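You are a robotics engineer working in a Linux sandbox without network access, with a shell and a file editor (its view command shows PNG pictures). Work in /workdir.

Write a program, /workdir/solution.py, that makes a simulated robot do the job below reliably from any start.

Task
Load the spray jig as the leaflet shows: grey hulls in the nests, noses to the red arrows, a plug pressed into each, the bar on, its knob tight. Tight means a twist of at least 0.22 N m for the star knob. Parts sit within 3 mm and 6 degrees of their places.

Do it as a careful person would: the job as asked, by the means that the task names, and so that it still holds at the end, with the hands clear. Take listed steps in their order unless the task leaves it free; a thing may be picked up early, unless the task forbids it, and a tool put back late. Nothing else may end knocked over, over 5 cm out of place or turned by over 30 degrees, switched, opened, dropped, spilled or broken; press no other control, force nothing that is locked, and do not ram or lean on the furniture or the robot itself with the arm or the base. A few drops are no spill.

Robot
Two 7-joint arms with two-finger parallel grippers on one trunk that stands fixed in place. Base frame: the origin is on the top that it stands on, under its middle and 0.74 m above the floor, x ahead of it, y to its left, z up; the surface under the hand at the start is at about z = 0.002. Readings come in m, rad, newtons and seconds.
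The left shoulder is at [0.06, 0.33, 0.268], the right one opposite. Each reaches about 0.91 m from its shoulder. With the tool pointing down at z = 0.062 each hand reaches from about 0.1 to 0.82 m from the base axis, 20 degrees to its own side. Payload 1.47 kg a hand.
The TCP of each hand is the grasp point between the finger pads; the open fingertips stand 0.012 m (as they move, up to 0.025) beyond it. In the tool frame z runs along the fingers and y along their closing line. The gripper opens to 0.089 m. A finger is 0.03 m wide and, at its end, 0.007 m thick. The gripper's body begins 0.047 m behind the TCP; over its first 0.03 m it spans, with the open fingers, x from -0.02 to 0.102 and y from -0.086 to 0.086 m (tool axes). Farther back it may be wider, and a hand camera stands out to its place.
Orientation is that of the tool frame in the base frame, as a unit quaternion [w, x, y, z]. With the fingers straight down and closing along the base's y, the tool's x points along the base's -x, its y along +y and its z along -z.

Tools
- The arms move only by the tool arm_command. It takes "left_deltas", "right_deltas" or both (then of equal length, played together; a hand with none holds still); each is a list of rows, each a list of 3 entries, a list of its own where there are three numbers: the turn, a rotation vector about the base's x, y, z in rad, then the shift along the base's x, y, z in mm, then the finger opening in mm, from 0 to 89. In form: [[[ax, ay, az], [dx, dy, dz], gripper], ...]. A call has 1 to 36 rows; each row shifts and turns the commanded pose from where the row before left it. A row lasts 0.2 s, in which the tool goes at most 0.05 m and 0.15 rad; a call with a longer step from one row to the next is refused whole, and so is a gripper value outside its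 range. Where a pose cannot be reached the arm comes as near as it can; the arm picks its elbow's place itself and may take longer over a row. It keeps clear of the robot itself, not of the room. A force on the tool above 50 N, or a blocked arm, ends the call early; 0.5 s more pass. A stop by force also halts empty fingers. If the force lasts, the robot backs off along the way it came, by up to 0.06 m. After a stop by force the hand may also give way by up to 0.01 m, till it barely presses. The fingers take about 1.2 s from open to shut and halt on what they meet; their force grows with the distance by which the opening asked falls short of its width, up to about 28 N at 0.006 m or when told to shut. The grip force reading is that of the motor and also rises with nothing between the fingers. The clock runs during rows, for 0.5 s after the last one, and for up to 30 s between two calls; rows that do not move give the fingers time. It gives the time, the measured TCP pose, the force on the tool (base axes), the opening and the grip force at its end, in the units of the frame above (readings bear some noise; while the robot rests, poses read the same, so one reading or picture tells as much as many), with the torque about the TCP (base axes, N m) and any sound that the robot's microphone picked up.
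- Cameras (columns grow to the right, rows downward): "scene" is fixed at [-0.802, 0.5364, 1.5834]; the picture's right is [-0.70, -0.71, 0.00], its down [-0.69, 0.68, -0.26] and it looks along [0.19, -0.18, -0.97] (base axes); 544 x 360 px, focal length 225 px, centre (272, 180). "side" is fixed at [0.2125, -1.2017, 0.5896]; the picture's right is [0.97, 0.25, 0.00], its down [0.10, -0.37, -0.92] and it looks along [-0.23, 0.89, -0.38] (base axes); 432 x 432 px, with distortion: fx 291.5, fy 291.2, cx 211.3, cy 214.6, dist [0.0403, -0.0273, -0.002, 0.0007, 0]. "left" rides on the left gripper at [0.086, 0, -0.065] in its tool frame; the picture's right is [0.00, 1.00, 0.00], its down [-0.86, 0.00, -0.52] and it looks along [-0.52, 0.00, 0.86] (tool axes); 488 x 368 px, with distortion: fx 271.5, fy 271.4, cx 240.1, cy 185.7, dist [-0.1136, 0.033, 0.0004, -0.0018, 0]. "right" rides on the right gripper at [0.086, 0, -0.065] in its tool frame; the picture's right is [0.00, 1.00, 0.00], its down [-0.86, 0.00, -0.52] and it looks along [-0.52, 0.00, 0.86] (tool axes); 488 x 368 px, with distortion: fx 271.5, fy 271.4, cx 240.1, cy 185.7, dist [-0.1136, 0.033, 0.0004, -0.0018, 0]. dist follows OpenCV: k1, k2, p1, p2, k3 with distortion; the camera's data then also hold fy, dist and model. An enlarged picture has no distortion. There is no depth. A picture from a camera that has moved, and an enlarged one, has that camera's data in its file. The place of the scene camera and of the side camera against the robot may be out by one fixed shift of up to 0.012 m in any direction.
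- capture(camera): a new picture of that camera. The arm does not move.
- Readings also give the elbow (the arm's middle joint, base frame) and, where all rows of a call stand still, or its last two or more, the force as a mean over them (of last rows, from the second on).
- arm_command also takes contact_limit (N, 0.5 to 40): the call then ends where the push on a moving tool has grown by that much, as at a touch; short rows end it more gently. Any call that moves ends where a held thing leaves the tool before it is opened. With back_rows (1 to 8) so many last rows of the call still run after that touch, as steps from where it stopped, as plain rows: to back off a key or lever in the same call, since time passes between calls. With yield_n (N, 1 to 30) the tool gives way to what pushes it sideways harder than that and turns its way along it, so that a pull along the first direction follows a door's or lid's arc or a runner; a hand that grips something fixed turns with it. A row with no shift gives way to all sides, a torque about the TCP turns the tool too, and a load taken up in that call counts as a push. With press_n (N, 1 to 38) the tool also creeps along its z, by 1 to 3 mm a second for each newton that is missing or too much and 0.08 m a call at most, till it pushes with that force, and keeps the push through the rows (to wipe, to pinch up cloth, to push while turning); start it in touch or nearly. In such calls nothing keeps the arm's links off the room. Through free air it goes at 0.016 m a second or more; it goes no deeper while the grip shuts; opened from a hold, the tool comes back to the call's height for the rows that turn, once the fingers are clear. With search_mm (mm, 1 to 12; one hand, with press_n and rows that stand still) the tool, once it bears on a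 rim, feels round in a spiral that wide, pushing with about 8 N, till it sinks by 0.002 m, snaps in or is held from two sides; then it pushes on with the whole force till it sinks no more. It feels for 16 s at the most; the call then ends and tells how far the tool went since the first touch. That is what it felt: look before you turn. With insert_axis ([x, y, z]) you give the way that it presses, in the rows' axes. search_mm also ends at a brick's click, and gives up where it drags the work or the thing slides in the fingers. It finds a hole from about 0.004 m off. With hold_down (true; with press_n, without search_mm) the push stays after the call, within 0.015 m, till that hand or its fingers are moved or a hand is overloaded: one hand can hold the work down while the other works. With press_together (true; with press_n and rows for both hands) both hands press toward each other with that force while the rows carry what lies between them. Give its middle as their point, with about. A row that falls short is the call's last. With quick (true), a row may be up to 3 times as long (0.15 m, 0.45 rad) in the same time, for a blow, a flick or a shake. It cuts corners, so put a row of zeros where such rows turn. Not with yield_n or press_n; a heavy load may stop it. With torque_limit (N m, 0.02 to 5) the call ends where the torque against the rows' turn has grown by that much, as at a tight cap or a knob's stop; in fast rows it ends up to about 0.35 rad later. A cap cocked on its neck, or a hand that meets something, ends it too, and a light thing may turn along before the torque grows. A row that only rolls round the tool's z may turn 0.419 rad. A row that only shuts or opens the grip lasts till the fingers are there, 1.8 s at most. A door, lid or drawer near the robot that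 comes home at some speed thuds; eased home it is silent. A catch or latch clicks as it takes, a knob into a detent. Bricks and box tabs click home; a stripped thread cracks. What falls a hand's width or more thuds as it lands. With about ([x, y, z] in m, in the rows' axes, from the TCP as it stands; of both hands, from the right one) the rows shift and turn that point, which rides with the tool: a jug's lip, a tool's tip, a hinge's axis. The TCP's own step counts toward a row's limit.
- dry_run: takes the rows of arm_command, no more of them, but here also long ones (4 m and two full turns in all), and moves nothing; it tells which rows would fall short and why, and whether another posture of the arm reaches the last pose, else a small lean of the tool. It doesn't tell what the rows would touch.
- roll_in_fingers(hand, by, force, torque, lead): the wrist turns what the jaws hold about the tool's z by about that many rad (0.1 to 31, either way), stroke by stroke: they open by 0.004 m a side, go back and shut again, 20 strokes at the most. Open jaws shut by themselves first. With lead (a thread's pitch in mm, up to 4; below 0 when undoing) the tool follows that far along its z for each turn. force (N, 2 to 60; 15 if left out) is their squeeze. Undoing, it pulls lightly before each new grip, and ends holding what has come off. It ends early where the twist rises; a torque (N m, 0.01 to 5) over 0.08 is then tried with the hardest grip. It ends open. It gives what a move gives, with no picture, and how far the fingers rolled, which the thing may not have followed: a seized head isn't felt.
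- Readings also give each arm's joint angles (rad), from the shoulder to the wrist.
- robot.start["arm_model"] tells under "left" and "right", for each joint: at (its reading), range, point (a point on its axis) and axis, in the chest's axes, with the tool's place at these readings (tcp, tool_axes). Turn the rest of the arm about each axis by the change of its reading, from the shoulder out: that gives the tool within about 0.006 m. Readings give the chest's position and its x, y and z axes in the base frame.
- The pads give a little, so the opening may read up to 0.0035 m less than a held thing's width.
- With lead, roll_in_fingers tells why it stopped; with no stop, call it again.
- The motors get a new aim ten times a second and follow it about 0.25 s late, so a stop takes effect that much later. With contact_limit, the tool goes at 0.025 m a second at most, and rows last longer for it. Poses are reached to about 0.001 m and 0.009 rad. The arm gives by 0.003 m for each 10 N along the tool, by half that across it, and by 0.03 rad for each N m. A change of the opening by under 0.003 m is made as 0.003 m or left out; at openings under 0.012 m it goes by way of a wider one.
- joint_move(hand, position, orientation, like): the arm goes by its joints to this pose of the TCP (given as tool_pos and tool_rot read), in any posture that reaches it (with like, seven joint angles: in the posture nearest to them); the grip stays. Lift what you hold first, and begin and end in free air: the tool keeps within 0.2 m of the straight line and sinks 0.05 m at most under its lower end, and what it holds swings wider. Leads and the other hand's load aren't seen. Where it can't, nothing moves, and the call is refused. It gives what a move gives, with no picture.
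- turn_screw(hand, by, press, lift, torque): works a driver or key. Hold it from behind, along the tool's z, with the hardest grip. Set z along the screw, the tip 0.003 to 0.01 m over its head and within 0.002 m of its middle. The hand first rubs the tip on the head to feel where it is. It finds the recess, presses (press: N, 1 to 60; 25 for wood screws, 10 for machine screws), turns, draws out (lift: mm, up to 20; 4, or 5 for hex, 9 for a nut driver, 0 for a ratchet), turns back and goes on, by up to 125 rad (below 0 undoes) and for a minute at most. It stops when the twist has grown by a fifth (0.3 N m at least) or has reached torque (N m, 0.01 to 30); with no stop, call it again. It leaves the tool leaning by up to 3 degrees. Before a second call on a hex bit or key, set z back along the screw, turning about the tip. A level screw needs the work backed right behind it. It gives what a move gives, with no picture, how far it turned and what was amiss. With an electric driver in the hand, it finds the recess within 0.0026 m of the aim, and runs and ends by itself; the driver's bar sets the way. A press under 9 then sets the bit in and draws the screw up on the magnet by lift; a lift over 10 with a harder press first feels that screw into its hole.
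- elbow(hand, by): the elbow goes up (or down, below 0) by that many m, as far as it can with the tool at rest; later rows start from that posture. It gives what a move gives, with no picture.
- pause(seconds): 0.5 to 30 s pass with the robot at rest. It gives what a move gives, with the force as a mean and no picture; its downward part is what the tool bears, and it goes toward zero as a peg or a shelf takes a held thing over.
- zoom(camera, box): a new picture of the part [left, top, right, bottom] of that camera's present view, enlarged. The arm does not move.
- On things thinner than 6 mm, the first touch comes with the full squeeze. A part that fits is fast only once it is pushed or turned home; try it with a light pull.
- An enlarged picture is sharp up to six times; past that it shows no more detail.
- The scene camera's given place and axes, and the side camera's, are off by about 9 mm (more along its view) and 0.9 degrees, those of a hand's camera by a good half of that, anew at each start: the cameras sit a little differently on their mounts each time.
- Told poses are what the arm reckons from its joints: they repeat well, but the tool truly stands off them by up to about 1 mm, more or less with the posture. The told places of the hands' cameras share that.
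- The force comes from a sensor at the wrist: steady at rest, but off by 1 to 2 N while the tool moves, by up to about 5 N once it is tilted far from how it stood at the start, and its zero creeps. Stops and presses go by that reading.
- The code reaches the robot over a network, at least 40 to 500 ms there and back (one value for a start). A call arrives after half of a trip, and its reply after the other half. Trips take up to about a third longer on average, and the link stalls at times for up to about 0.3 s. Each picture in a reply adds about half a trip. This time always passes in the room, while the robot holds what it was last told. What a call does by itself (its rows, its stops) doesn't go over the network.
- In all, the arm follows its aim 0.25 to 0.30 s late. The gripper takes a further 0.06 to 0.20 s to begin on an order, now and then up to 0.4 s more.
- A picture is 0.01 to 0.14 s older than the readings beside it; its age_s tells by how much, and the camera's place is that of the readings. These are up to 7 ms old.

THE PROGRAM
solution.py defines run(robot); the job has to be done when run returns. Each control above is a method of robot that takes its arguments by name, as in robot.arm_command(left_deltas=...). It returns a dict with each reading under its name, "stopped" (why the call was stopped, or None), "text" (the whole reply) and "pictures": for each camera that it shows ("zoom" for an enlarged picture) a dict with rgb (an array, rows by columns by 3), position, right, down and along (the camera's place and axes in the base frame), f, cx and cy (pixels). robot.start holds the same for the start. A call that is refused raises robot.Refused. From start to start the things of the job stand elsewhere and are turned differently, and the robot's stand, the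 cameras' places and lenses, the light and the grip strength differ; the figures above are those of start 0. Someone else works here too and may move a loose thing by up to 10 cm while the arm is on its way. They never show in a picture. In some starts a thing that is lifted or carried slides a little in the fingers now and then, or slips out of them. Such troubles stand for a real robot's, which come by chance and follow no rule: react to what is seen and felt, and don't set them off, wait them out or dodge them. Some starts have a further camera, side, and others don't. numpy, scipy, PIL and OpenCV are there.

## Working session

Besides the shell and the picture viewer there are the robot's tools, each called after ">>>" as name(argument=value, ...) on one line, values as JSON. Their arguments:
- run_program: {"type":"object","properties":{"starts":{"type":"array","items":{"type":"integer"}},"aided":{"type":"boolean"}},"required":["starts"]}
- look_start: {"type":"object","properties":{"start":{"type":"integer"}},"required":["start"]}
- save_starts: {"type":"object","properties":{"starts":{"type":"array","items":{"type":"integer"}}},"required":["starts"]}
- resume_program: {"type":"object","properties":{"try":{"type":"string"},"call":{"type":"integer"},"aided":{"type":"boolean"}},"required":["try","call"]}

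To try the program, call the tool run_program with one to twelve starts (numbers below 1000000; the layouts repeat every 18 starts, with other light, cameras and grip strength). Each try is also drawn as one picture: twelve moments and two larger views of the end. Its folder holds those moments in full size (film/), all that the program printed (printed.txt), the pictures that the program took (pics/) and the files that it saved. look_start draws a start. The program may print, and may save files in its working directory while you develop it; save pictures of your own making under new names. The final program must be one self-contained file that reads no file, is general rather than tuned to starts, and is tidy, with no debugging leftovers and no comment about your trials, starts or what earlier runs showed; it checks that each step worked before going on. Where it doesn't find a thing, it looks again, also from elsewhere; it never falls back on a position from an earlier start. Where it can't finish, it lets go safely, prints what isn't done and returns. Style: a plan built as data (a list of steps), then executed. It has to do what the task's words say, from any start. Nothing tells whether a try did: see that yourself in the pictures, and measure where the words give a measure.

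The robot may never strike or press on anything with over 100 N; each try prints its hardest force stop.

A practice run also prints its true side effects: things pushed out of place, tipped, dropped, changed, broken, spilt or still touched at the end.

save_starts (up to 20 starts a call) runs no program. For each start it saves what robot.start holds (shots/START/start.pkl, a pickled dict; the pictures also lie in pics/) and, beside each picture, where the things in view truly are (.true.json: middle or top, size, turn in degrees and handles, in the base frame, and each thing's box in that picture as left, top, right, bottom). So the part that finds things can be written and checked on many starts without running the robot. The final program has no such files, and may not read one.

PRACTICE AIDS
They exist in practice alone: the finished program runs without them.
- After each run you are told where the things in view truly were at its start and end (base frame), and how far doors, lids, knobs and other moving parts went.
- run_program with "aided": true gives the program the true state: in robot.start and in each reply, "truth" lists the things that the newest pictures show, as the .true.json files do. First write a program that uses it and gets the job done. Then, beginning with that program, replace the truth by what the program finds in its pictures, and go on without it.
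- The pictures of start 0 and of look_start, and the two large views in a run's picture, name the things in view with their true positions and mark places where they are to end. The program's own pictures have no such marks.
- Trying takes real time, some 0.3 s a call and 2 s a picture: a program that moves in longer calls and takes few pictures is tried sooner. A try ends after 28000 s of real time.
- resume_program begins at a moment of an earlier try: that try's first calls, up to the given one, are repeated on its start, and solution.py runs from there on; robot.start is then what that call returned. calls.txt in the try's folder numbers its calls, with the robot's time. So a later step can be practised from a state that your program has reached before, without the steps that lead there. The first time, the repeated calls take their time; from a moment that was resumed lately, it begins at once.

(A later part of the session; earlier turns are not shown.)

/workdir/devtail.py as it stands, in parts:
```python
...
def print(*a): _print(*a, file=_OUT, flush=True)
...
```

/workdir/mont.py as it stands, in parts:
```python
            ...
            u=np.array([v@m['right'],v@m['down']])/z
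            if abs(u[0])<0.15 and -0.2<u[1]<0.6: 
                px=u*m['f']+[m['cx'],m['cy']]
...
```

View /workdir/strip.png

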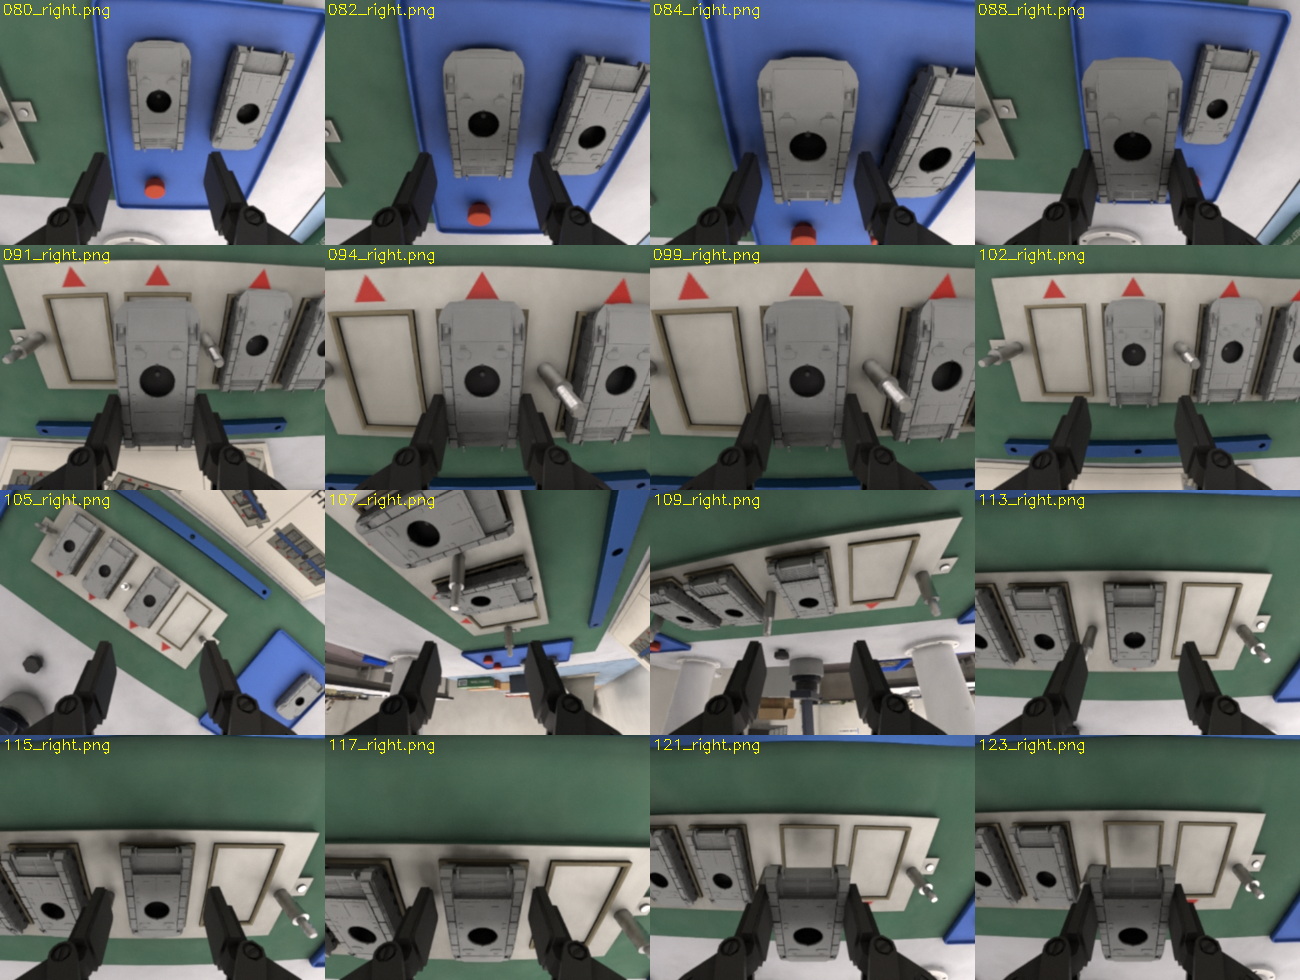

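>>> run_program(starts=[97,98,99,100,101,102,103,104,105,106,107,108], aided=false)

```text
start 97: the program ran to its end; ended at 620 s after 290 calls; force stops 0; side effects: none; picture: runs/044_start97/film.png
truly, at the start (base frame, m): primed hull middle [0.334, 0.429, 0.017], turned -63.0 degrees; primed hull middle [0.369, 0.355, 0.017], turned -68.0 degrees; primed hull middle [0.365, -0.31, 0.017], turned 79.0 degrees; primed hull middle [0.346, -0.39, 0.017], turned -105.0 degrees; clamp bar middle [0.503, 0.003, 0.008], turned -92.0 degrees; masking plug middle [0.248, -0.283, 0.015], turned -103.0 degrees; masking plug middle [0.229, -0.363, 0.015], turned -103.0 degrees; star knob middle [0.205, -0.043, 0.011], turned 175.0 degrees; leaflet middle [0.638, -0.09, 0.133], turned -89.0 degrees; blue kitting tray middle [0.311, 0.372, 0.007], turned -65.0 degrees; blue kitting tray middle [0.312, -0.34, 0.007], turned -103.0 degrees
truly, at the end (base frame, m): primed hull middle [0.369, 0.056, 0.021], turned -90.0 degrees; primed hull middle [0.369, 0.13, 0.021], turned -90.0 degrees; primed hull middle [0.369, -0.036, 0.021], turned -90.0 degrees; primed hull middle [0.368, -0.11, 0.021], turned -90.0 degrees; clamp bar middle [0.365, 0.01, 0.048], turned -90.0 degrees; masking plug middle [0.365, 0.13, 0.033], turned -125.0 degrees; masking plug middle [0.365, 0.056, 0.033], turned -95.0 degrees; masking plug middle [0.364, -0.11, 0.033], turned -73.0 degrees; masking plug middle [0.365, -0.036, 0.033], turned -73.0 degrees; star knob middle [0.365, 0.01, 0.065], turned 150.0 degrees; blue kitting tray middle [0.311, 0.372, 0.007], turned -65.0 degrees; blue kitting tray middle [0.312, -0.34, 0.007], turned -103.0 degrees; shipping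 label middle [0.259, -0.71, 0.075], turned -90.0 degrees; label feeder middle [0.285, -0.71, 0.038], turned -90.0 degrees; green model box middle [0.074, -0.67, 0.021], turned -2.0 degrees
Done: jig located with the right camera
Done: jig located with the left camera
Done: hull in nest 2
hull in nest 1: the hull slipped out of the fingers
Done: hull in nest 1
Done: hull in nest 3
Done: hull in nest 4
Done: plug in hull 3
Done: plug in hull 4
Done: plug in hull 2
Done: plug in hull 1
Done: hull 1 centred
Done: hull 2 centred
Done: hull 3 centred
Done: hull 4 centred
Done: bar on its posts
Done: knob tight
Done: hands clear

start 98: the program ran to its end; ended at 632 s after 262 calls; force stops 0; side effects: none; picture: runs/044_start98/film.png
truly, at the start (base frame, m): primed hull middle [0.473, 0.425, 0.017], turned -72.0 degrees; primed hull middle [0.497, 0.346, 0.017], turned -77.0 degrees; primed hull middle [0.432, -0.316, 0.017], turned 85.0 degrees; primed hull middle [0.421, -0.397, 0.017], turned -99.0 degrees; clamp bar middle [0.48, -0.011, 0.008], turned -94.0 degrees; masking plug middle [0.358, 0.391, 0.015], turned -74.0 degrees; masking plug middle [0.382, 0.312, 0.015], turned -74.0 degrees; masking plug middle [0.313, -0.3, 0.015], turned -97.0 degrees; masking plug middle [0.302, -0.381, 0.015], turned -97.0 degrees; star knob middle [0.159, -0.034, 0.011], turned 150.0 degrees; leaflet middle [0.639, -0.009, 0.133], turned -90.0 degrees; blue kitting tray middle [0.442, 0.373, 0.007], turned -74.0 degrees; blue kitting tray middle [0.382, -0.35, 0.007], turned -97.0 degrees
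truly, at the end (base frame, m): primed hull middle [0.37, 0.056, 0.021], turned -90.0 degrees; primed hull middle [0.368, 0.13, 0.021], turned -90.0 degrees; primed hull middle [0.369, -0.035, 0.021], turned -90.0 degrees; primed hull middle [0.369, -0.11, 0.021], turned -90.0 degrees; clamp bar middle [0.365, 0.009, 0.048], turned -90.0 degrees; masking plug middle [0.365, -0.035, 0.033], turned -68.0 degrees; masking plug middle [0.365, -0.11, 0.033], turned -67.0 degrees; star knob middle [0.365, 0.01, 0.065], turned 153.0 degrees; blue kitting tray middle [0.382, -0.35, 0.007], turned -97.0 degrees; blue kitting tray middle [0.442, 0.373, 0.007], turned -74.0 degrees; shipping label middle [0.259, -0.71, 0.075], turned -90.0 degrees; label feeder middle [0.285, -0.71, 0.038], turned -90.0 degrees; green model box middle [0.074, -0.67, 0.021], turned -2.0 degrees
Done: jig located with the right camera
Done: jig located with the left camera
Done: hull in nest 2
Done: hull in nest 1
Done: hull in nest 3
Done: hull in nest 4
Done: plug in hull 3
Done: plug in hull 4
Done: plug in hull 2
Done: plug in hull 1
Done: hull 1 centred
Done: hull 2 centred
Done: hull 3 centred
Done: hull 4 centred
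Done: bar on its posts
Done: knob tight
Done: hands clear

start 99: the program ran to its end; ended at 587 s after 272 calls; force stops 0; side effects: none; picture: runs/044_start99/film.png
truly, at the start (base frame, m): primed hull middle [0.321, 0.483, 0.017], turned -77.0 degrees; primed hull middle [0.336, 0.403, 0.017], turned -82.0 degrees; primed hull middle [0.479, -0.179, 0.017], turned 92.0 degrees; primed hull middle [0.479, -0.261, 0.017], turned -92.0 degrees; clamp bar middle [0.478, 0.139, 0.008], turned -89.0 degrees; masking plug middle [0.203, 0.461, 0.015], turned -79.0 degrees; masking plug middle [0.219, 0.38, 0.015], turned -79.0 degrees; masking plug middle [0.359, -0.18, 0.015], turned -90.0 degrees; masking plug middle [0.359, -0.262, 0.015], turned -90.0 degrees; star knob middle [0.108, -0.02, 0.011], turned 122.0 degrees; blue kitting tray middle [0.285, 0.434, 0.007], turned -79.0 degrees; blue kitting tray middle [0.434, -0.22, 0.007], turned -90.0 degrees; leaflet middle [0.638, 0.142, 0.133], turned -89.0 degrees
truly, at the end (base frame, m): primed hull middle [0.369, 0.23, 0.021], turned -90.0 degrees; primed hull middle [0.369, 0.156, 0.021], turned -90.0 degrees; primed hull middle [0.37, 0.064, 0.021], turned -90.0 degrees; primed hull middle [0.369, -0.01, 0.021], turned -90.0 degrees; clamp bar middle [0.365, 0.109, 0.048], turned -90.0 degrees; masking plug middle [0.365, 0.23, 0.033], turned -139.0 degrees; masking plug middle [0.365, 0.156, 0.033], turned -140.0 degrees; masking plug middle [0.365, -0.01, 0.033], turned -59.0 degrees; masking plug middle [0.366, 0.064, 0.033], turned -29.0 degrees; star knob middle [0.365, 0.11, 0.065], turned 32.0 degrees; blue kitting tray middle [0.285, 0.435, 0.007], turned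 -79.0 degrees; blue kitting tray middle [0.434, -0.22, 0.007], turned -90.0 degrees; shipping label middle [0.259, -0.61, 0.075], turned -90.0 degrees; label feeder middle [0.285, -0.61, 0.038], turned -90.0 degrees; green model box middle [0.074, -0.57, 0.021], turned -2.0 degrees
Done: jig located with the right camera
Done: jig located with the left camera
Done: hull in nest 2
Done: hull in nest 1
Done: hull in nest 3
Done: hull in nest 4
Done: plug in hull 3
Done: plug in hull 4
Done: plug in hull 2
Done: plug in hull 1
Done: hull 1 centred
Done: hull 2 centred
Done: hull 3 centred
Done: hull 4 centred
Done: bar on its posts
Done: knob tight
Done: hands clear

start 100: the program ran to its end; ended at 598 s after 266 calls; force stops 0; side effects: none; picture: runs/044_start100/film.png
truly, at the start (base frame, m): primed hull middle [0.387, 0.362, 0.017], turned -72.0 degrees; primed hull middle [0.409, 0.283, 0.017], turned -77.0 degrees; primed hull middle [0.352, -0.315, 0.017], turned 97.0 degrees; primed hull middle [0.359, -0.397, 0.017], turned -87.0 degrees; clamp bar middle [0.484, -0.023, 0.008], turned -92.0 degrees; masking plug middle [0.233, -0.325, 0.015], turned -85.0 degrees; masking plug middle [0.24, -0.407, 0.015], turned -85.0 degrees; star knob middle [0.239, 0.006, 0.012], turned 32.0 degrees; blue kitting tray middle [0.354, 0.31, 0.007], turned -74.0 degrees; leaflet middle [0.642, -0.041, 0.133], turned -91.0 degrees; blue kitting tray middle [0.311, -0.36, 0.007], turned -85.0 degrees
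truly, at the end (base frame, m): primed hull middle [0.369, 0.006, 0.021], turned -90.0 degrees; primed hull middle [0.369, 0.08, 0.021], turned -90.0 degrees; primed hull middle [0.369, -0.086, 0.021], turned -90.0 degrees; primed hull middle [0.369, -0.16, 0.021], turned -90.0 degrees; clamp bar middle [0.365, -0.041, 0.048], turned -90.0 degrees; masking plug middle [0.365, 0.08, 0.033], turned -74.0 degrees; masking plug middle [0.365, -0.086, 0.033], turned -55.0 degrees; masking plug middle [0.365, -0.16, 0.033], turned -25.0 degrees; star knob middle [0.365, -0.04, 0.065], turned 30.0 degrees; blue kitting tray middle [0.354, 0.31, 0.007], turned -74.0 degrees; blue kitting tray middle [0.311, -0.36, 0.007], turned -85.0 degrees; shipping label middle [0.259, -0.76, 0.075], turned -90.0 degrees; label feeder middle [0.285, -0.76, 0.038], turned -90.0 degrees; green model box middle [0.074, -0.72, 0.021], turned -2.0 degrees
Done: jig located with the right camera
Done: jig located with the left camera
Done: hull in nest 2
Done: hull in nest 1
Done: hull in nest 3
Done: hull in nest 4
Done: plug in hull 3
Done: plug in hull 4
Done: plug in hull 2
Done: plug in hull 1
Done: hull 1 centred
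Done: hull 2 centred
Done: hull 3 centred
Done: hull 4 centred
Done: bar on its posts
Done: knob tight
Done: hands clear

start 101: the program ran to its end; ended at 572 s after 286 calls; force stops 0; side effects: none; picture: runs/044_start101/film.png
truly, at the start (base frame, m): primed hull middle [0.336, 0.397, 0.017], turned -105.0 degrees; primed hull middle [0.313, 0.319, 0.017], turned -110.0 degrees; primed hull middle [0.446, -0.334, 0.017], turned 70.0 degrees; primed hull middle [0.415, -0.411, 0.017], turned -114.0 degrees; clamp bar middle [0.501, 0.069, 0.008], turned -95.0 degrees; masking plug middle [0.334, -0.29, 0.015], turned -112.0 degrees; masking plug middle [0.304, -0.366, 0.015], turned -112.0 degrees; star knob middle [0.179, -0.23, 0.011], turned 5.0 degrees; leaflet middle [0.648, 0.01, 0.133], turned -90.0 degrees; blue kitting tray middle [0.388, -0.356, 0.007], turned -112.0 degrees; blue kitting tray middle [0.281, 0.371, 0.007], turned -107.0 degrees
truly, at the end (base frame, m): primed hull middle [0.37, 0.13, 0.021], turned -90.0 degrees; primed hull middle [0.369, 0.056, 0.021], turned -90.0 degrees; primed hull middle [0.369, -0.036, 0.021], turned -90.0 degrees; primed hull middle [0.369, -0.11, 0.021], turned -90.0 degrees; clamp bar middle [0.366, 0.009, 0.048], turned -90.0 degrees; masking plug middle [0.365, -0.036, 0.033], turned -82.0 degrees; masking plug middle [0.365, -0.11, 0.033], turned -82.0 degrees; star knob middle [0.365, 0.01, 0.065], turned -88.0 degrees; blue kitting tray middle [0.388, -0.356, 0.007], turned -112.0 degrees; blue kitting tray middle [0.281, 0.371, 0.007], turned -107.0 degrees; shipping label middle [0.259, -0.71, 0.075], turned -90.0 degrees; label feeder middle [0.285, -0.71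, 0.038], turned -90.0 degrees; green model box middle [0.074, -0.67, 0.021], turned -2.0 degrees
Done: jig located with the right camera
Done: jig located with the left camera
Done: hull in nest 2
Done: hull in nest 1
Done: hull in nest 3
Done: hull in nest 4
Done: plug in hull 3
Done: plug in hull 4
Done: plug in hull 2
Done: plug in hull 1
Done: hull 1 centred
Done: hull 2 centred
Done: hull 3 centred
Done: hull 4 centred
Done: bar on its posts
knob tight: the left arm can't get there
Done: knob tight
Done: hands clear

start 102: the program ran to its end; ended at 592 s after 287 calls; force stops 0; side effects: none; picture: runs/044_start102/film.png
truly, at the start (base frame, m): primed hull middle [0.353, 0.381, 0.017], turned -68.0 degrees; primed hull middle [0.382, 0.304, 0.017], turned -73.0 degrees; primed hull middle [0.334, -0.384, 0.017], turned 69.0 degrees; primed hull middle [0.303, -0.46, 0.017], turned -115.0 degrees; clamp bar middle [0.468, -0.057, 0.008], turned -90.0 degrees; masking plug middle [0.241, 0.339, 0.015], turned -70.0 degrees; masking plug middle [0.269, 0.262, 0.015], turned -70.0 degrees; masking plug middle [0.224, -0.338, 0.015], turned -113.0 degrees; masking plug middle [0.192, -0.413, 0.015], turned -113.0 degrees; blue kitting tray middle [0.325, 0.327, 0.007], turned -70.0 degrees; leaflet middle [0.637, -0.057, 0.133], turned -89.0 degrees; blue kitting tray middle [0.277, -0.404, 0.007], turned -113.0 degrees
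truly, at the end (base frame, m): primed hull middle [0.369, 0.005, 0.021], turned -90.0 degrees; primed hull middle [0.369, 0.079, 0.021], turned -90.0 degrees; primed hull middle [0.369, -0.086, 0.021], turned -90.0 degrees; primed hull middle [0.369, -0.16, 0.021], turned -90.0 degrees; clamp bar middle [0.365, -0.041, 0.048], turned -90.0 degrees; masking plug middle [0.365, 0.079, 0.033], turned -101.0 degrees; masking plug middle [0.365, 0.005, 0.033], turned -103.0 degrees; masking plug middle [0.365, -0.16, 0.033], turned -83.0 degrees; masking plug middle [0.365, -0.086, 0.033], turned -53.0 degrees; star knob middle [0.365, -0.04, 0.065], turned -90.0 degrees; blue kitting tray middle [0.325, 0.327, 0.007], turned -70.0 degrees; blue kitting tray middle [0.277, -0.405, 0.007], turned -113.0 degrees; shipping label middle [0.259, -0.76, 0.075], turned -90.0 degrees; label feeder middle [0.285, -0.76, 0.038], turned -90.0 degrees; green model box middle [0.074, -0.72, 0.021], turned -2.0 degrees
Done: jig located with the right camera
Done: jig located with the left camera
Done: hull in nest 2
Done: hull in nest 1
Done: hull in nest 3
hull in nest 4: the hull is not where it was seen
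Done: hull in nest 4
Done: plug in hull 3
Done: plug in hull 4
Done: plug in hull 2
Done: plug in hull 1
Done: hull 1 centred
Done: hull 2 centred
Done: hull 3 centred
Done: hull 4 centred
Done: bar on its posts
Done: knob tight
Done: hands clear

start 103: the program ran to its end; ended at 598 s after 273 calls; force stops 0; side effects: none; picture: runs/044_start103/film.png
truly, at the start (base frame, m): primed hull middle [0.288, 0.566, 0.017], turned -69.0 degrees; primed hull middle [0.314, 0.488, 0.017], turned -74.0 degrees; primed hull middle [0.399, -0.154, 0.017], turned 96.0 degrees; primed hull middle [0.404, -0.236, 0.017], turned -88.0 degrees; clamp bar middle [0.491, 0.253, 0.008], turned -94.0 degrees; masking plug middle [0.174, 0.527, 0.015], turned -71.0 degrees; masking plug middle [0.201, 0.449, 0.015], turned -71.0 degrees; masking plug middle [0.279, -0.162, 0.015], turned -86.0 degrees; masking plug middle [0.284, -0.244, 0.015], turned -86.0 degrees; star knob middle [0.141, 0.087, 0.011], turned -145.0 degrees; leaflet middle [0.642, 0.137, 0.133], turned -92.0 degrees; blue kitting tray middle [0.357, -0.198, 0.007], turned -86.0 degrees; blue kitting tray middle [0.259, 0.512, 0.007], turned -71.0 degrees
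truly, at the end (base frame, m): primed hull middle [0.369, 0.279, 0.021], turned -90.0 degrees; primed hull middle [0.37, 0.206, 0.021], turned -90.0 degrees; primed hull middle [0.369, 0.114, 0.021], turned -90.0 degrees; primed hull middle [0.369, 0.04, 0.021], turned -90.0 degrees; clamp bar middle [0.365, 0.159, 0.048], turned -90.0 degrees; masking plug middle [0.366, 0.206, 0.033], turned -161.0 degrees; masking plug middle [0.365, 0.279, 0.033], turned -102.0 degrees; masking plug middle [0.365, 0.114, 0.033], turned -56.0 degrees; masking plug middle [0.365, 0.04, 0.033], turned -61.0 degrees; star knob middle [0.365, 0.16, 0.065], turned -88.0 degrees; blue kitting tray middle [0.357, -0.198, 0.007], turned -86.0 degrees; blue kitting tray middle [0.259, 0.512, 0.007], turned -71.0 degrees; shipping label middle [0.259, -0.56, 0.075], turned -90.0 degrees; label feeder middle [0.285, -0.56, 0.038], turned -90.0 degrees; green model box middle [0.074, -0.52, 0.021], turned -2.0 degrees
Done: jig located with the right camera
Done: jig located with the left camera
Done: hull in nest 2
Done: hull in nest 1
Done: hull in nest 3
Done: hull in nest 4
Done: plug in hull 3
Done: plug in hull 4
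Done: plug in hull 2
Done: plug in hull 1
Done: hull 1 centred
Done: hull 2 centred
Done: hull 3 centred
Done: hull 4 centred
Done: bar on its posts
Done: knob tight
Done: hands clear

start 104: the program ran to its end; ended at 598 s after 286 calls; force stops 0; side effects: none; picture: runs/044_start104/film.png
truly, at the start (base frame, m): primed hull middle [0.483, 0.363, 0.017], turned -73.0 degrees; primed hull middle [0.504, 0.284, 0.017], turned -78.0 degrees; primed hull middle [0.329, -0.331, 0.017], turned 108.0 degrees; primed hull middle [0.352, -0.409, 0.017], turned -76.0 degrees; clamp bar middle [0.506, -0.027, 0.008], turned -90.0 degrees; masking plug middle [0.367, 0.332, 0.015], turned -75.0 degrees; masking plug middle [0.388, 0.253, 0.015], turned -75.0 degrees; masking plug middle [0.214, -0.364, 0.015], turned -74.0 degrees; masking plug middle [0.237, -0.443, 0.015], turned -74.0 degrees; star knob middle [0.164, -0.175, 0.011], turned 143.0 degrees; blue kitting tray middle [0.45, 0.312, 0.007], turned -75.0 degrees; leaflet middle [0.648, -0.04, 0.133], turned -90.0 degrees; blue kitting tray middle [0.297, -0.383, 0.007], turned -74.0 degrees
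truly, at the end (base frame, m): primed hull middle [0.369, 0.006, 0.021], turned -90.0 degrees; primed hull middle [0.369, 0.08, 0.021], turned -90.0 degrees; primed hull middle [0.37, -0.161, 0.021], turned -90.0 degrees; primed hull middle [0.37, -0.086, 0.021], turned -90.0 degrees; clamp bar middle [0.366, -0.04, 0.048], turned -90.0 degrees; masking plug middle [0.366, -0.161, 0.033], turned -140.0 degrees; masking plug middle [0.365, 0.08, 0.033], turned -14.0 degrees; masking plug middle [0.366, -0.086, 0.033], turned -13.0 degrees; star knob middle [0.365, -0.04, 0.065], turned 153.0 degrees; blue kitting tray middle [0.297, -0.383, 0.007], turned -74.0 degrees; blue kitting tray middle [0.45, 0.312, 0.007], turned -75.0 degrees; shipping label middle [0.259, -0.76, 0.075], turned -90.0 degrees; label feeder middle [0.285, -0.76, 0.038], turned -90.0 degrees; green model box middle [0.074, -0.72, 0.021], turned -2.0 degrees
Done: jig located with the right camera
Done: jig located with the left camera
Done: hull in nest 2
Done: hull in nest 1
Done: hull in nest 3
Done: hull in nest 4
Done: plug in hull 3
Done: plug in hull 4
Done: plug in hull 2
Done: plug in hull 1
Done: hull 1 centred
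Done: hull 2 centred
Done: hull 3 centred
Done: hull 4 centred
Done: bar on its posts
Done: knob tight
Done: hands clear

start 105: the program ran to its end; ended at 580 s after 282 calls; force stops 0; side effects: none; picture: runs/044_start105/film.png
truly, at the start (base frame, m): primed hull middle [0.323, 0.361, 0.017], turned -59.0 degrees; primed hull middle [0.363, 0.289, 0.017], turned -64.0 degrees; primed hull middle [0.313, -0.334, 0.017], turned 94.0 degrees; primed hull middle [0.316, -0.416, 0.017], turned -90.0 degrees; clamp bar middle [0.481, -0.068, 0.008], turned 101.0 degrees; masking plug middle [0.218, 0.302, 0.015], turned -61.0 degrees; masking plug middle [0.258, 0.231, 0.015], turned -61.0 degrees; masking plug middle [0.193, -0.338, 0.015], turned -88.0 degrees; masking plug middle [0.196, -0.42, 0.015], turned -88.0 degrees; star knob middle [0.247, -0.221, 0.012], turned -116.0 degrees; leaflet middle [0.644, -0.036, 0.133], turned -88.0 degrees; blue kitting tray middle [0.269, -0.377, 0.007], turned -88.0 degrees; blue kitting tray middle [0.303, 0.303, 0.007], turned -61.0 degrees
truly, at the end (base frame, m): primed hull middle [0.37, 0.006, 0.021], turned -90.0 degrees; primed hull middle [0.369, 0.08, 0.021], turned -90.0 degrees; primed hull middle [0.369, -0.16, 0.021], turned -90.0 degrees; primed hull middle [0.369, -0.086, 0.021], turned -90.0 degrees; clamp bar middle [0.365, -0.039, 0.048], turned 90.0 degrees; masking plug middle [0.365, -0.16, 0.033], turned -92.0 degrees; masking plug middle [0.365, 0.08, 0.033], turned -28.0 degrees; masking plug middle [0.365, -0.086, 0.033], turned -28.0 degrees; star knob middle [0.365, -0.04, 0.065], turned -149.0 degrees; blue kitting tray middle [0.303, 0.303, 0.007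], turned -61.0 degrees; blue kitting tray middle [0.269, -0.377, 0.007], turned -88.0 degrees; shipping label middle [0.259, -0.76, 0.075], turned -90.0 degrees; label feeder middle [0.285, -0.76, 0.038], turned -90.0 degrees; green model box middle [0.074, -0.72, 0.021], turned -2.0 degrees
Done: jig located with the right camera
Done: jig located with the left camera
Done: hull in nest 2
Done: hull in nest 1
Done: hull in nest 3
Done: hull in nest 4
Done: plug in hull 3
Done: plug in hull 4
Done: plug in hull 2
Done: plug in hull 1
Done: hull 1 centred
Done: hull 2 centred
Done: hull 3 centred
Done: hull 4 centred
Done: bar on its posts
Done: knob tight
Done: hands clear

start 106: the program ran to its end; ended at 673 s after 296 calls; force stops 0; side effects: none; picture: runs/044_start106/film.png
truly, at the start (base frame, m): primed hull middle [0.356, 0.379, 0.017], turned -67.0 degrees; primed hull middle [0.386, 0.303, 0.017], turned -72.0 degrees; primed hull middle [0.467, -0.321, 0.017], turned 93.0 degrees; primed hull middle [0.468, -0.403, 0.017], turned -91.0 degrees; clamp bar middle [0.479, -0.062, 0.008], turned -92.0 degrees; masking plug middle [0.244, 0.336, 0.015], turned -69.0 degrees; masking plug middle [0.274, 0.259, 0.015], turned -69.0 degrees; masking plug middle [0.347, -0.322, 0.015], turned -89.0 degrees; masking plug middle [0.348, -0.404, 0.015], turned -89.0 degrees; star knob middle [0.18, 0.094, 0.011], turned -95.0 degrees; leaflet middle [0.637, -0.01, 0.133], turned -89.0 degrees; blue kitting tray middle [0.422, -0.362, 0.007], turned -89.0 degrees; blue kitting tray middle [0.329, 0.325, 0.007], turned -69.0 degrees
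truly, at the end (base frame, m): primed hull middle [0.369, 0.006, 0.021], turned -90.0 degrees; primed hull middle [0.369, 0.08, 0.021], turned -90.0 degrees; primed hull middle [0.369, -0.16, 0.021], turned -90.0 degrees; primed hull middle [0.37, -0.086, 0.021], turned -90.0 degrees; clamp bar middle [0.365, -0.041, 0.048], turned -90.0 degrees; masking plug middle [0.366, -0.086, 0.033], turned -59.0 degrees; masking plug middle [0.365, -0.16, 0.033], turned -59.0 degrees; star knob middle [0.365, -0.04, 0.065], turned -151.0 degrees; blue kitting tray middle [0.329, 0.325, 0.007], turned -69.0 degrees; blue kitting tray middle [0.422, -0.362, 0.007], turned -89.0 degrees; shipping label middle [0.259, -0.76, 0.075], turned -90.0 degrees; label feeder middle [0.285, -0.76, 0.038], turned -90.0 degrees; green model box middle [0.074, -0.72, 0.021], turned -2.0 degrees
Done: jig located with the right camera
Done: jig located with the left camera
hull in nest 2: the hull slipped out of the fingers
Done: hull in nest 2
Done: hull in nest 1
Done: hull in nest 3
Done: hull in nest 4
Done: plug in hull 3
Done: plug in hull 4
Done: plug in hull 2
Done: plug in hull 1
Done: hull 1 centred
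Done: hull 2 centred
Done: hull 3 centred
Done: hull 4 centred
Done: bar on its posts
Done: knob tight
Done: hands clear

start 107: the program ran to its end; ended at 683 s after 356 calls; force stops 0; side effects: none; picture: runs/044_start107/film.png
truly, at the start (base frame, m): primed hull middle [0.302, 0.467, 0.017], turned -60.0 degrees; primed hull middle [0.34, 0.395, 0.017], turned -65.0 degrees; primed hull middle [0.416, -0.267, 0.017], turned 90.0 degrees; primed hull middle [0.413, -0.349, 0.017], turned -94.0 degrees; clamp bar middle [0.493, 0.087, 0.008], turned -83.0 degrees; masking plug middle [0.196, 0.411, 0.015], turned -62.0 degrees; masking plug middle [0.234, 0.339, 0.015], turned -62.0 degrees; masking plug middle [0.296, -0.263, 0.015], turned -92.0 degrees; masking plug middle [0.293, -0.345, 0.015], turned -92.0 degrees; star knob middle [0.229, 0.202, 0.012], turned 82.0 degrees; blue kitting tray middle [0.37, -0.307, 0.007], turned -92.0 degrees; leaflet middle [0.648, 0.028, 0.133], turned -90.0 degrees; blue kitting tray middle [0.281, 0.41, 0.007], turned -62.0 degrees
truly, at the end (base frame, m): primed hull middle [0.369, 0.106, 0.021], turned -90.0 degrees; primed hull middle [0.369, 0.18, 0.021], turned -90.0 degrees; primed hull middle [0.369, -0.06, 0.021], turned -90.0 degrees; primed hull middle [0.369, 0.014, 0.021], turned -90.0 degrees; clamp bar middle [0.366, 0.059, 0.048], turned -90.0 degrees; masking plug middle [0.365, 0.18, 0.033], turned -95.0 degrees; masking plug middle [0.365, -0.06, 0.033], turned -93.0 degrees; masking plug middle [0.365, 0.014, 0.033], turned -32.0 degrees; star knob middle [0.365, 0.06, 0.065], turned 31.0 degrees; blue kitting tray middle [0.37, -0.307, 0.007], turned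 -92.0 degrees; blue kitting tray middle [0.281, 0.41, 0.007], turned -62.0 degrees; shipping label middle [0.259, -0.66, 0.075], turned -90.0 degrees; label feeder middle [0.285, -0.66, 0.038], turned -90.0 degrees; green model box middle [0.074, -0.62, 0.021], turned -2.0 degrees
Done: jig located with the right camera
Done: jig located with the left camera
Done: hull in nest 2
Done: hull in nest 1
Done: hull in nest 3
Done: hull in nest 4
Done: plug in hull 3
Done: plug in hull 4
Done: plug in hull 2
Done: plug in hull 1
Done: hull 1 centred
Done: hull 2 centred
Done: hull 3 centred
Done: hull 4 centred
Done: bar on its posts
knob tight: the knob is not where it was seen
knob tight: the right arm can't get there
knob tight: the right arm can't get there
knob tight: the right arm can't get there
knob tight: the knob has to be set down and taken anew
Done: knob tight
Done: hands clear

start 108: the program ran to its end; ended at 660 s after 316 calls; force stops 0; side effects: none; picture: runs/044_start108/film.png
truly, at the start (base frame, m): primed hull middle [0.313, 0.486, 0.017], turned -70.0 degrees; primed hull middle [0.338, 0.408, 0.017], turned -75.0 degrees; primed hull middle [0.456, -0.237, 0.017], turned 100.0 degrees; primed hull middle [0.468, -0.318, 0.017], turned -84.0 degrees; clamp bar middle [0.438, 0.065, 0.008], turned -96.0 degrees; masking plug middle [0.199, 0.45, 0.015], turned -72.0 degrees; masking plug middle [0.224, 0.372, 0.015], turned -72.0 degrees; masking plug middle [0.338, -0.254, 0.015], turned -82.0 degrees; masking plug middle [0.349, -0.335, 0.015], turned -82.0 degrees; star knob middle [0.158, -0.115, 0.011], turned 157.0 degrees; leaflet middle [0.599, 0.06, 0.133], turned -91.0 degrees; blue kitting tray middle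 [0.418, -0.284, 0.007], turned -82.0 degrees; blue kitting tray middle [0.283, 0.434, 0.007], turned -72.0 degrees
truly, at the end (base frame, m): primed hull middle [0.319, 0.18, 0.021], turned -90.0 degrees; primed hull middle [0.319, 0.106, 0.021], turned -90.0 degrees; primed hull middle [0.32, -0.06, 0.021], turned -90.0 degrees; primed hull middle [0.319, 0.014, 0.021], turned -90.0 degrees; clamp bar middle [0.315, 0.06, 0.048], turned -90.0 degrees; masking plug middle [0.315, 0.18, 0.033], turned -131.0 degrees; masking plug middle [0.315, 0.014, 0.033], turned -52.0 degrees; masking plug middle [0.316, -0.06, 0.033], turned -22.0 degrees; star knob middle [0.315, 0.06, 0.065], turned 148.0 degrees; blue kitting tray middle [0.283, 0.434, 0.007], turned -72.0 degrees; blue kitting tray middle [0.418, -0.284, 0.007], turned -82.0 degrees; shipping label middle [0.209, -0.66, 0.075], turned -90.0 degrees; label feeder middle [0.235, -0.66, 0.038], turned -90.0 degrees
Done: jig located with the right camera
Done: jig located with the left camera
Done: hull in nest 2
Done: hull in nest 1
Done: hull in nest 3
hull in nest 4: the hull slipped out of the fingers
hull in nest 4: the hull has to be set down and taken anew
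Done: hull in nest 4
Done: plug in hull 3
Done: plug in hull 4
Done: plug in hull 2
Done: plug in hull 1
Done: hull 1 centred
Done: hull 2 centred
Done: hull 3 centred
Done: hull 4 centred
Done: bar on its posts
Done: knob tight
Done: hands clear
```

```bash
cd /workdir && cmp solution.py runs/044_start108/solution.py && cmp solution.py runs/041_start72/solution.py && echo "same file" && sed -i 's/abs(u\[0\])<0.15 and -0.2<u\[1\]<0.6/abs(u[0])<0.15 and -0.2<u[1]<0.7/; s/z>0.21/z>0.23/' mont.py && python3 mont.py 044
for d in runs/041_* runs/043_* runs/044_*; do n=$(grep -c '^Done:' $d/printed.txt); [ $n != 17 ] && echo "$d only $n"; done
grep -v '^Done:' runs/04[134]_*/printed.txt | sed 's#runs/##; s#/printed.txt##' | grep -v ':$'
grep -n "#" solution.py | grep -iE "start [0-9]|trial|debug|todo|run [0-9]" ; grep -nE "open\(|truth|pickle|imwrite" solution.py; python3 -c "import solution; print(len(solution.PLAN), 'steps')"
```

```text
same file
041_start74:knob tight: the knob is not where it was seen
041_start76:hull in nest 2: the hull is not where it was seen
041_start79:plug in hull 3: the plug is not where it was seen
041_start82:hull in nest 4: the hull is not where it was seen
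041_start83:plug in hull 3: the plug is not where it was seen
041_start83:knob tight: the left arm can't get there
043_start89:hull in nest 1: the hull is not where it was seen
043_start91:knob tight: the knob has to be set down and taken anew
043_start95:hull in nest 3: the hull does not sit in its nest
043_start96:hull in nest 2: the hull is not where it was seen
044_start101:knob tight: the left arm can't get there
044_start102:hull in nest 4: the hull is not where it was seen
044_start106:hull in nest 2: the hull slipped out of the fingers
044_start107:knob tight: the knob is not where it was seen
044_start107:knob tight: the right arm can't get there
044_start107:knob tight: the right arm can't get there
044_start107:knob tight: the right arm can't get there
044_start107:knob tight: the knob has to be set down and taken anew
044_start108:hull in nest 4: the hull slipped out of the fingers
044_start108:hull in nest 4: the hull has to be set down and taken anew
044_start97:hull in nest 1: the hull slipped out of the fingers
17 steps/workdir/mont.py:20: RuntimeWarning: Mean of empty slice.
  c=im[int(px[1])-3:int(px[1])+4,int(px[0])-3:int(px[0])+4].reshape(-1,3).mean(0)
numpy/_core/_methods.py:136: RuntimeWarning: invalid value encountered in divide
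  ret = um.true_divide(
```

View /workdir/mont.png

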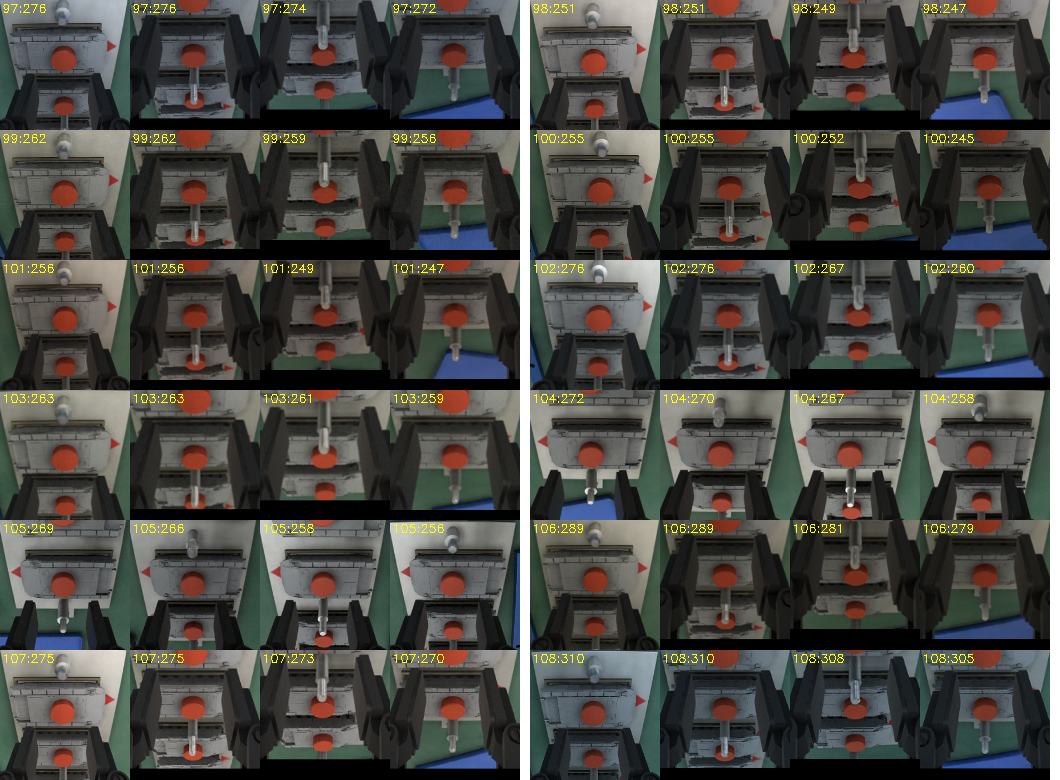

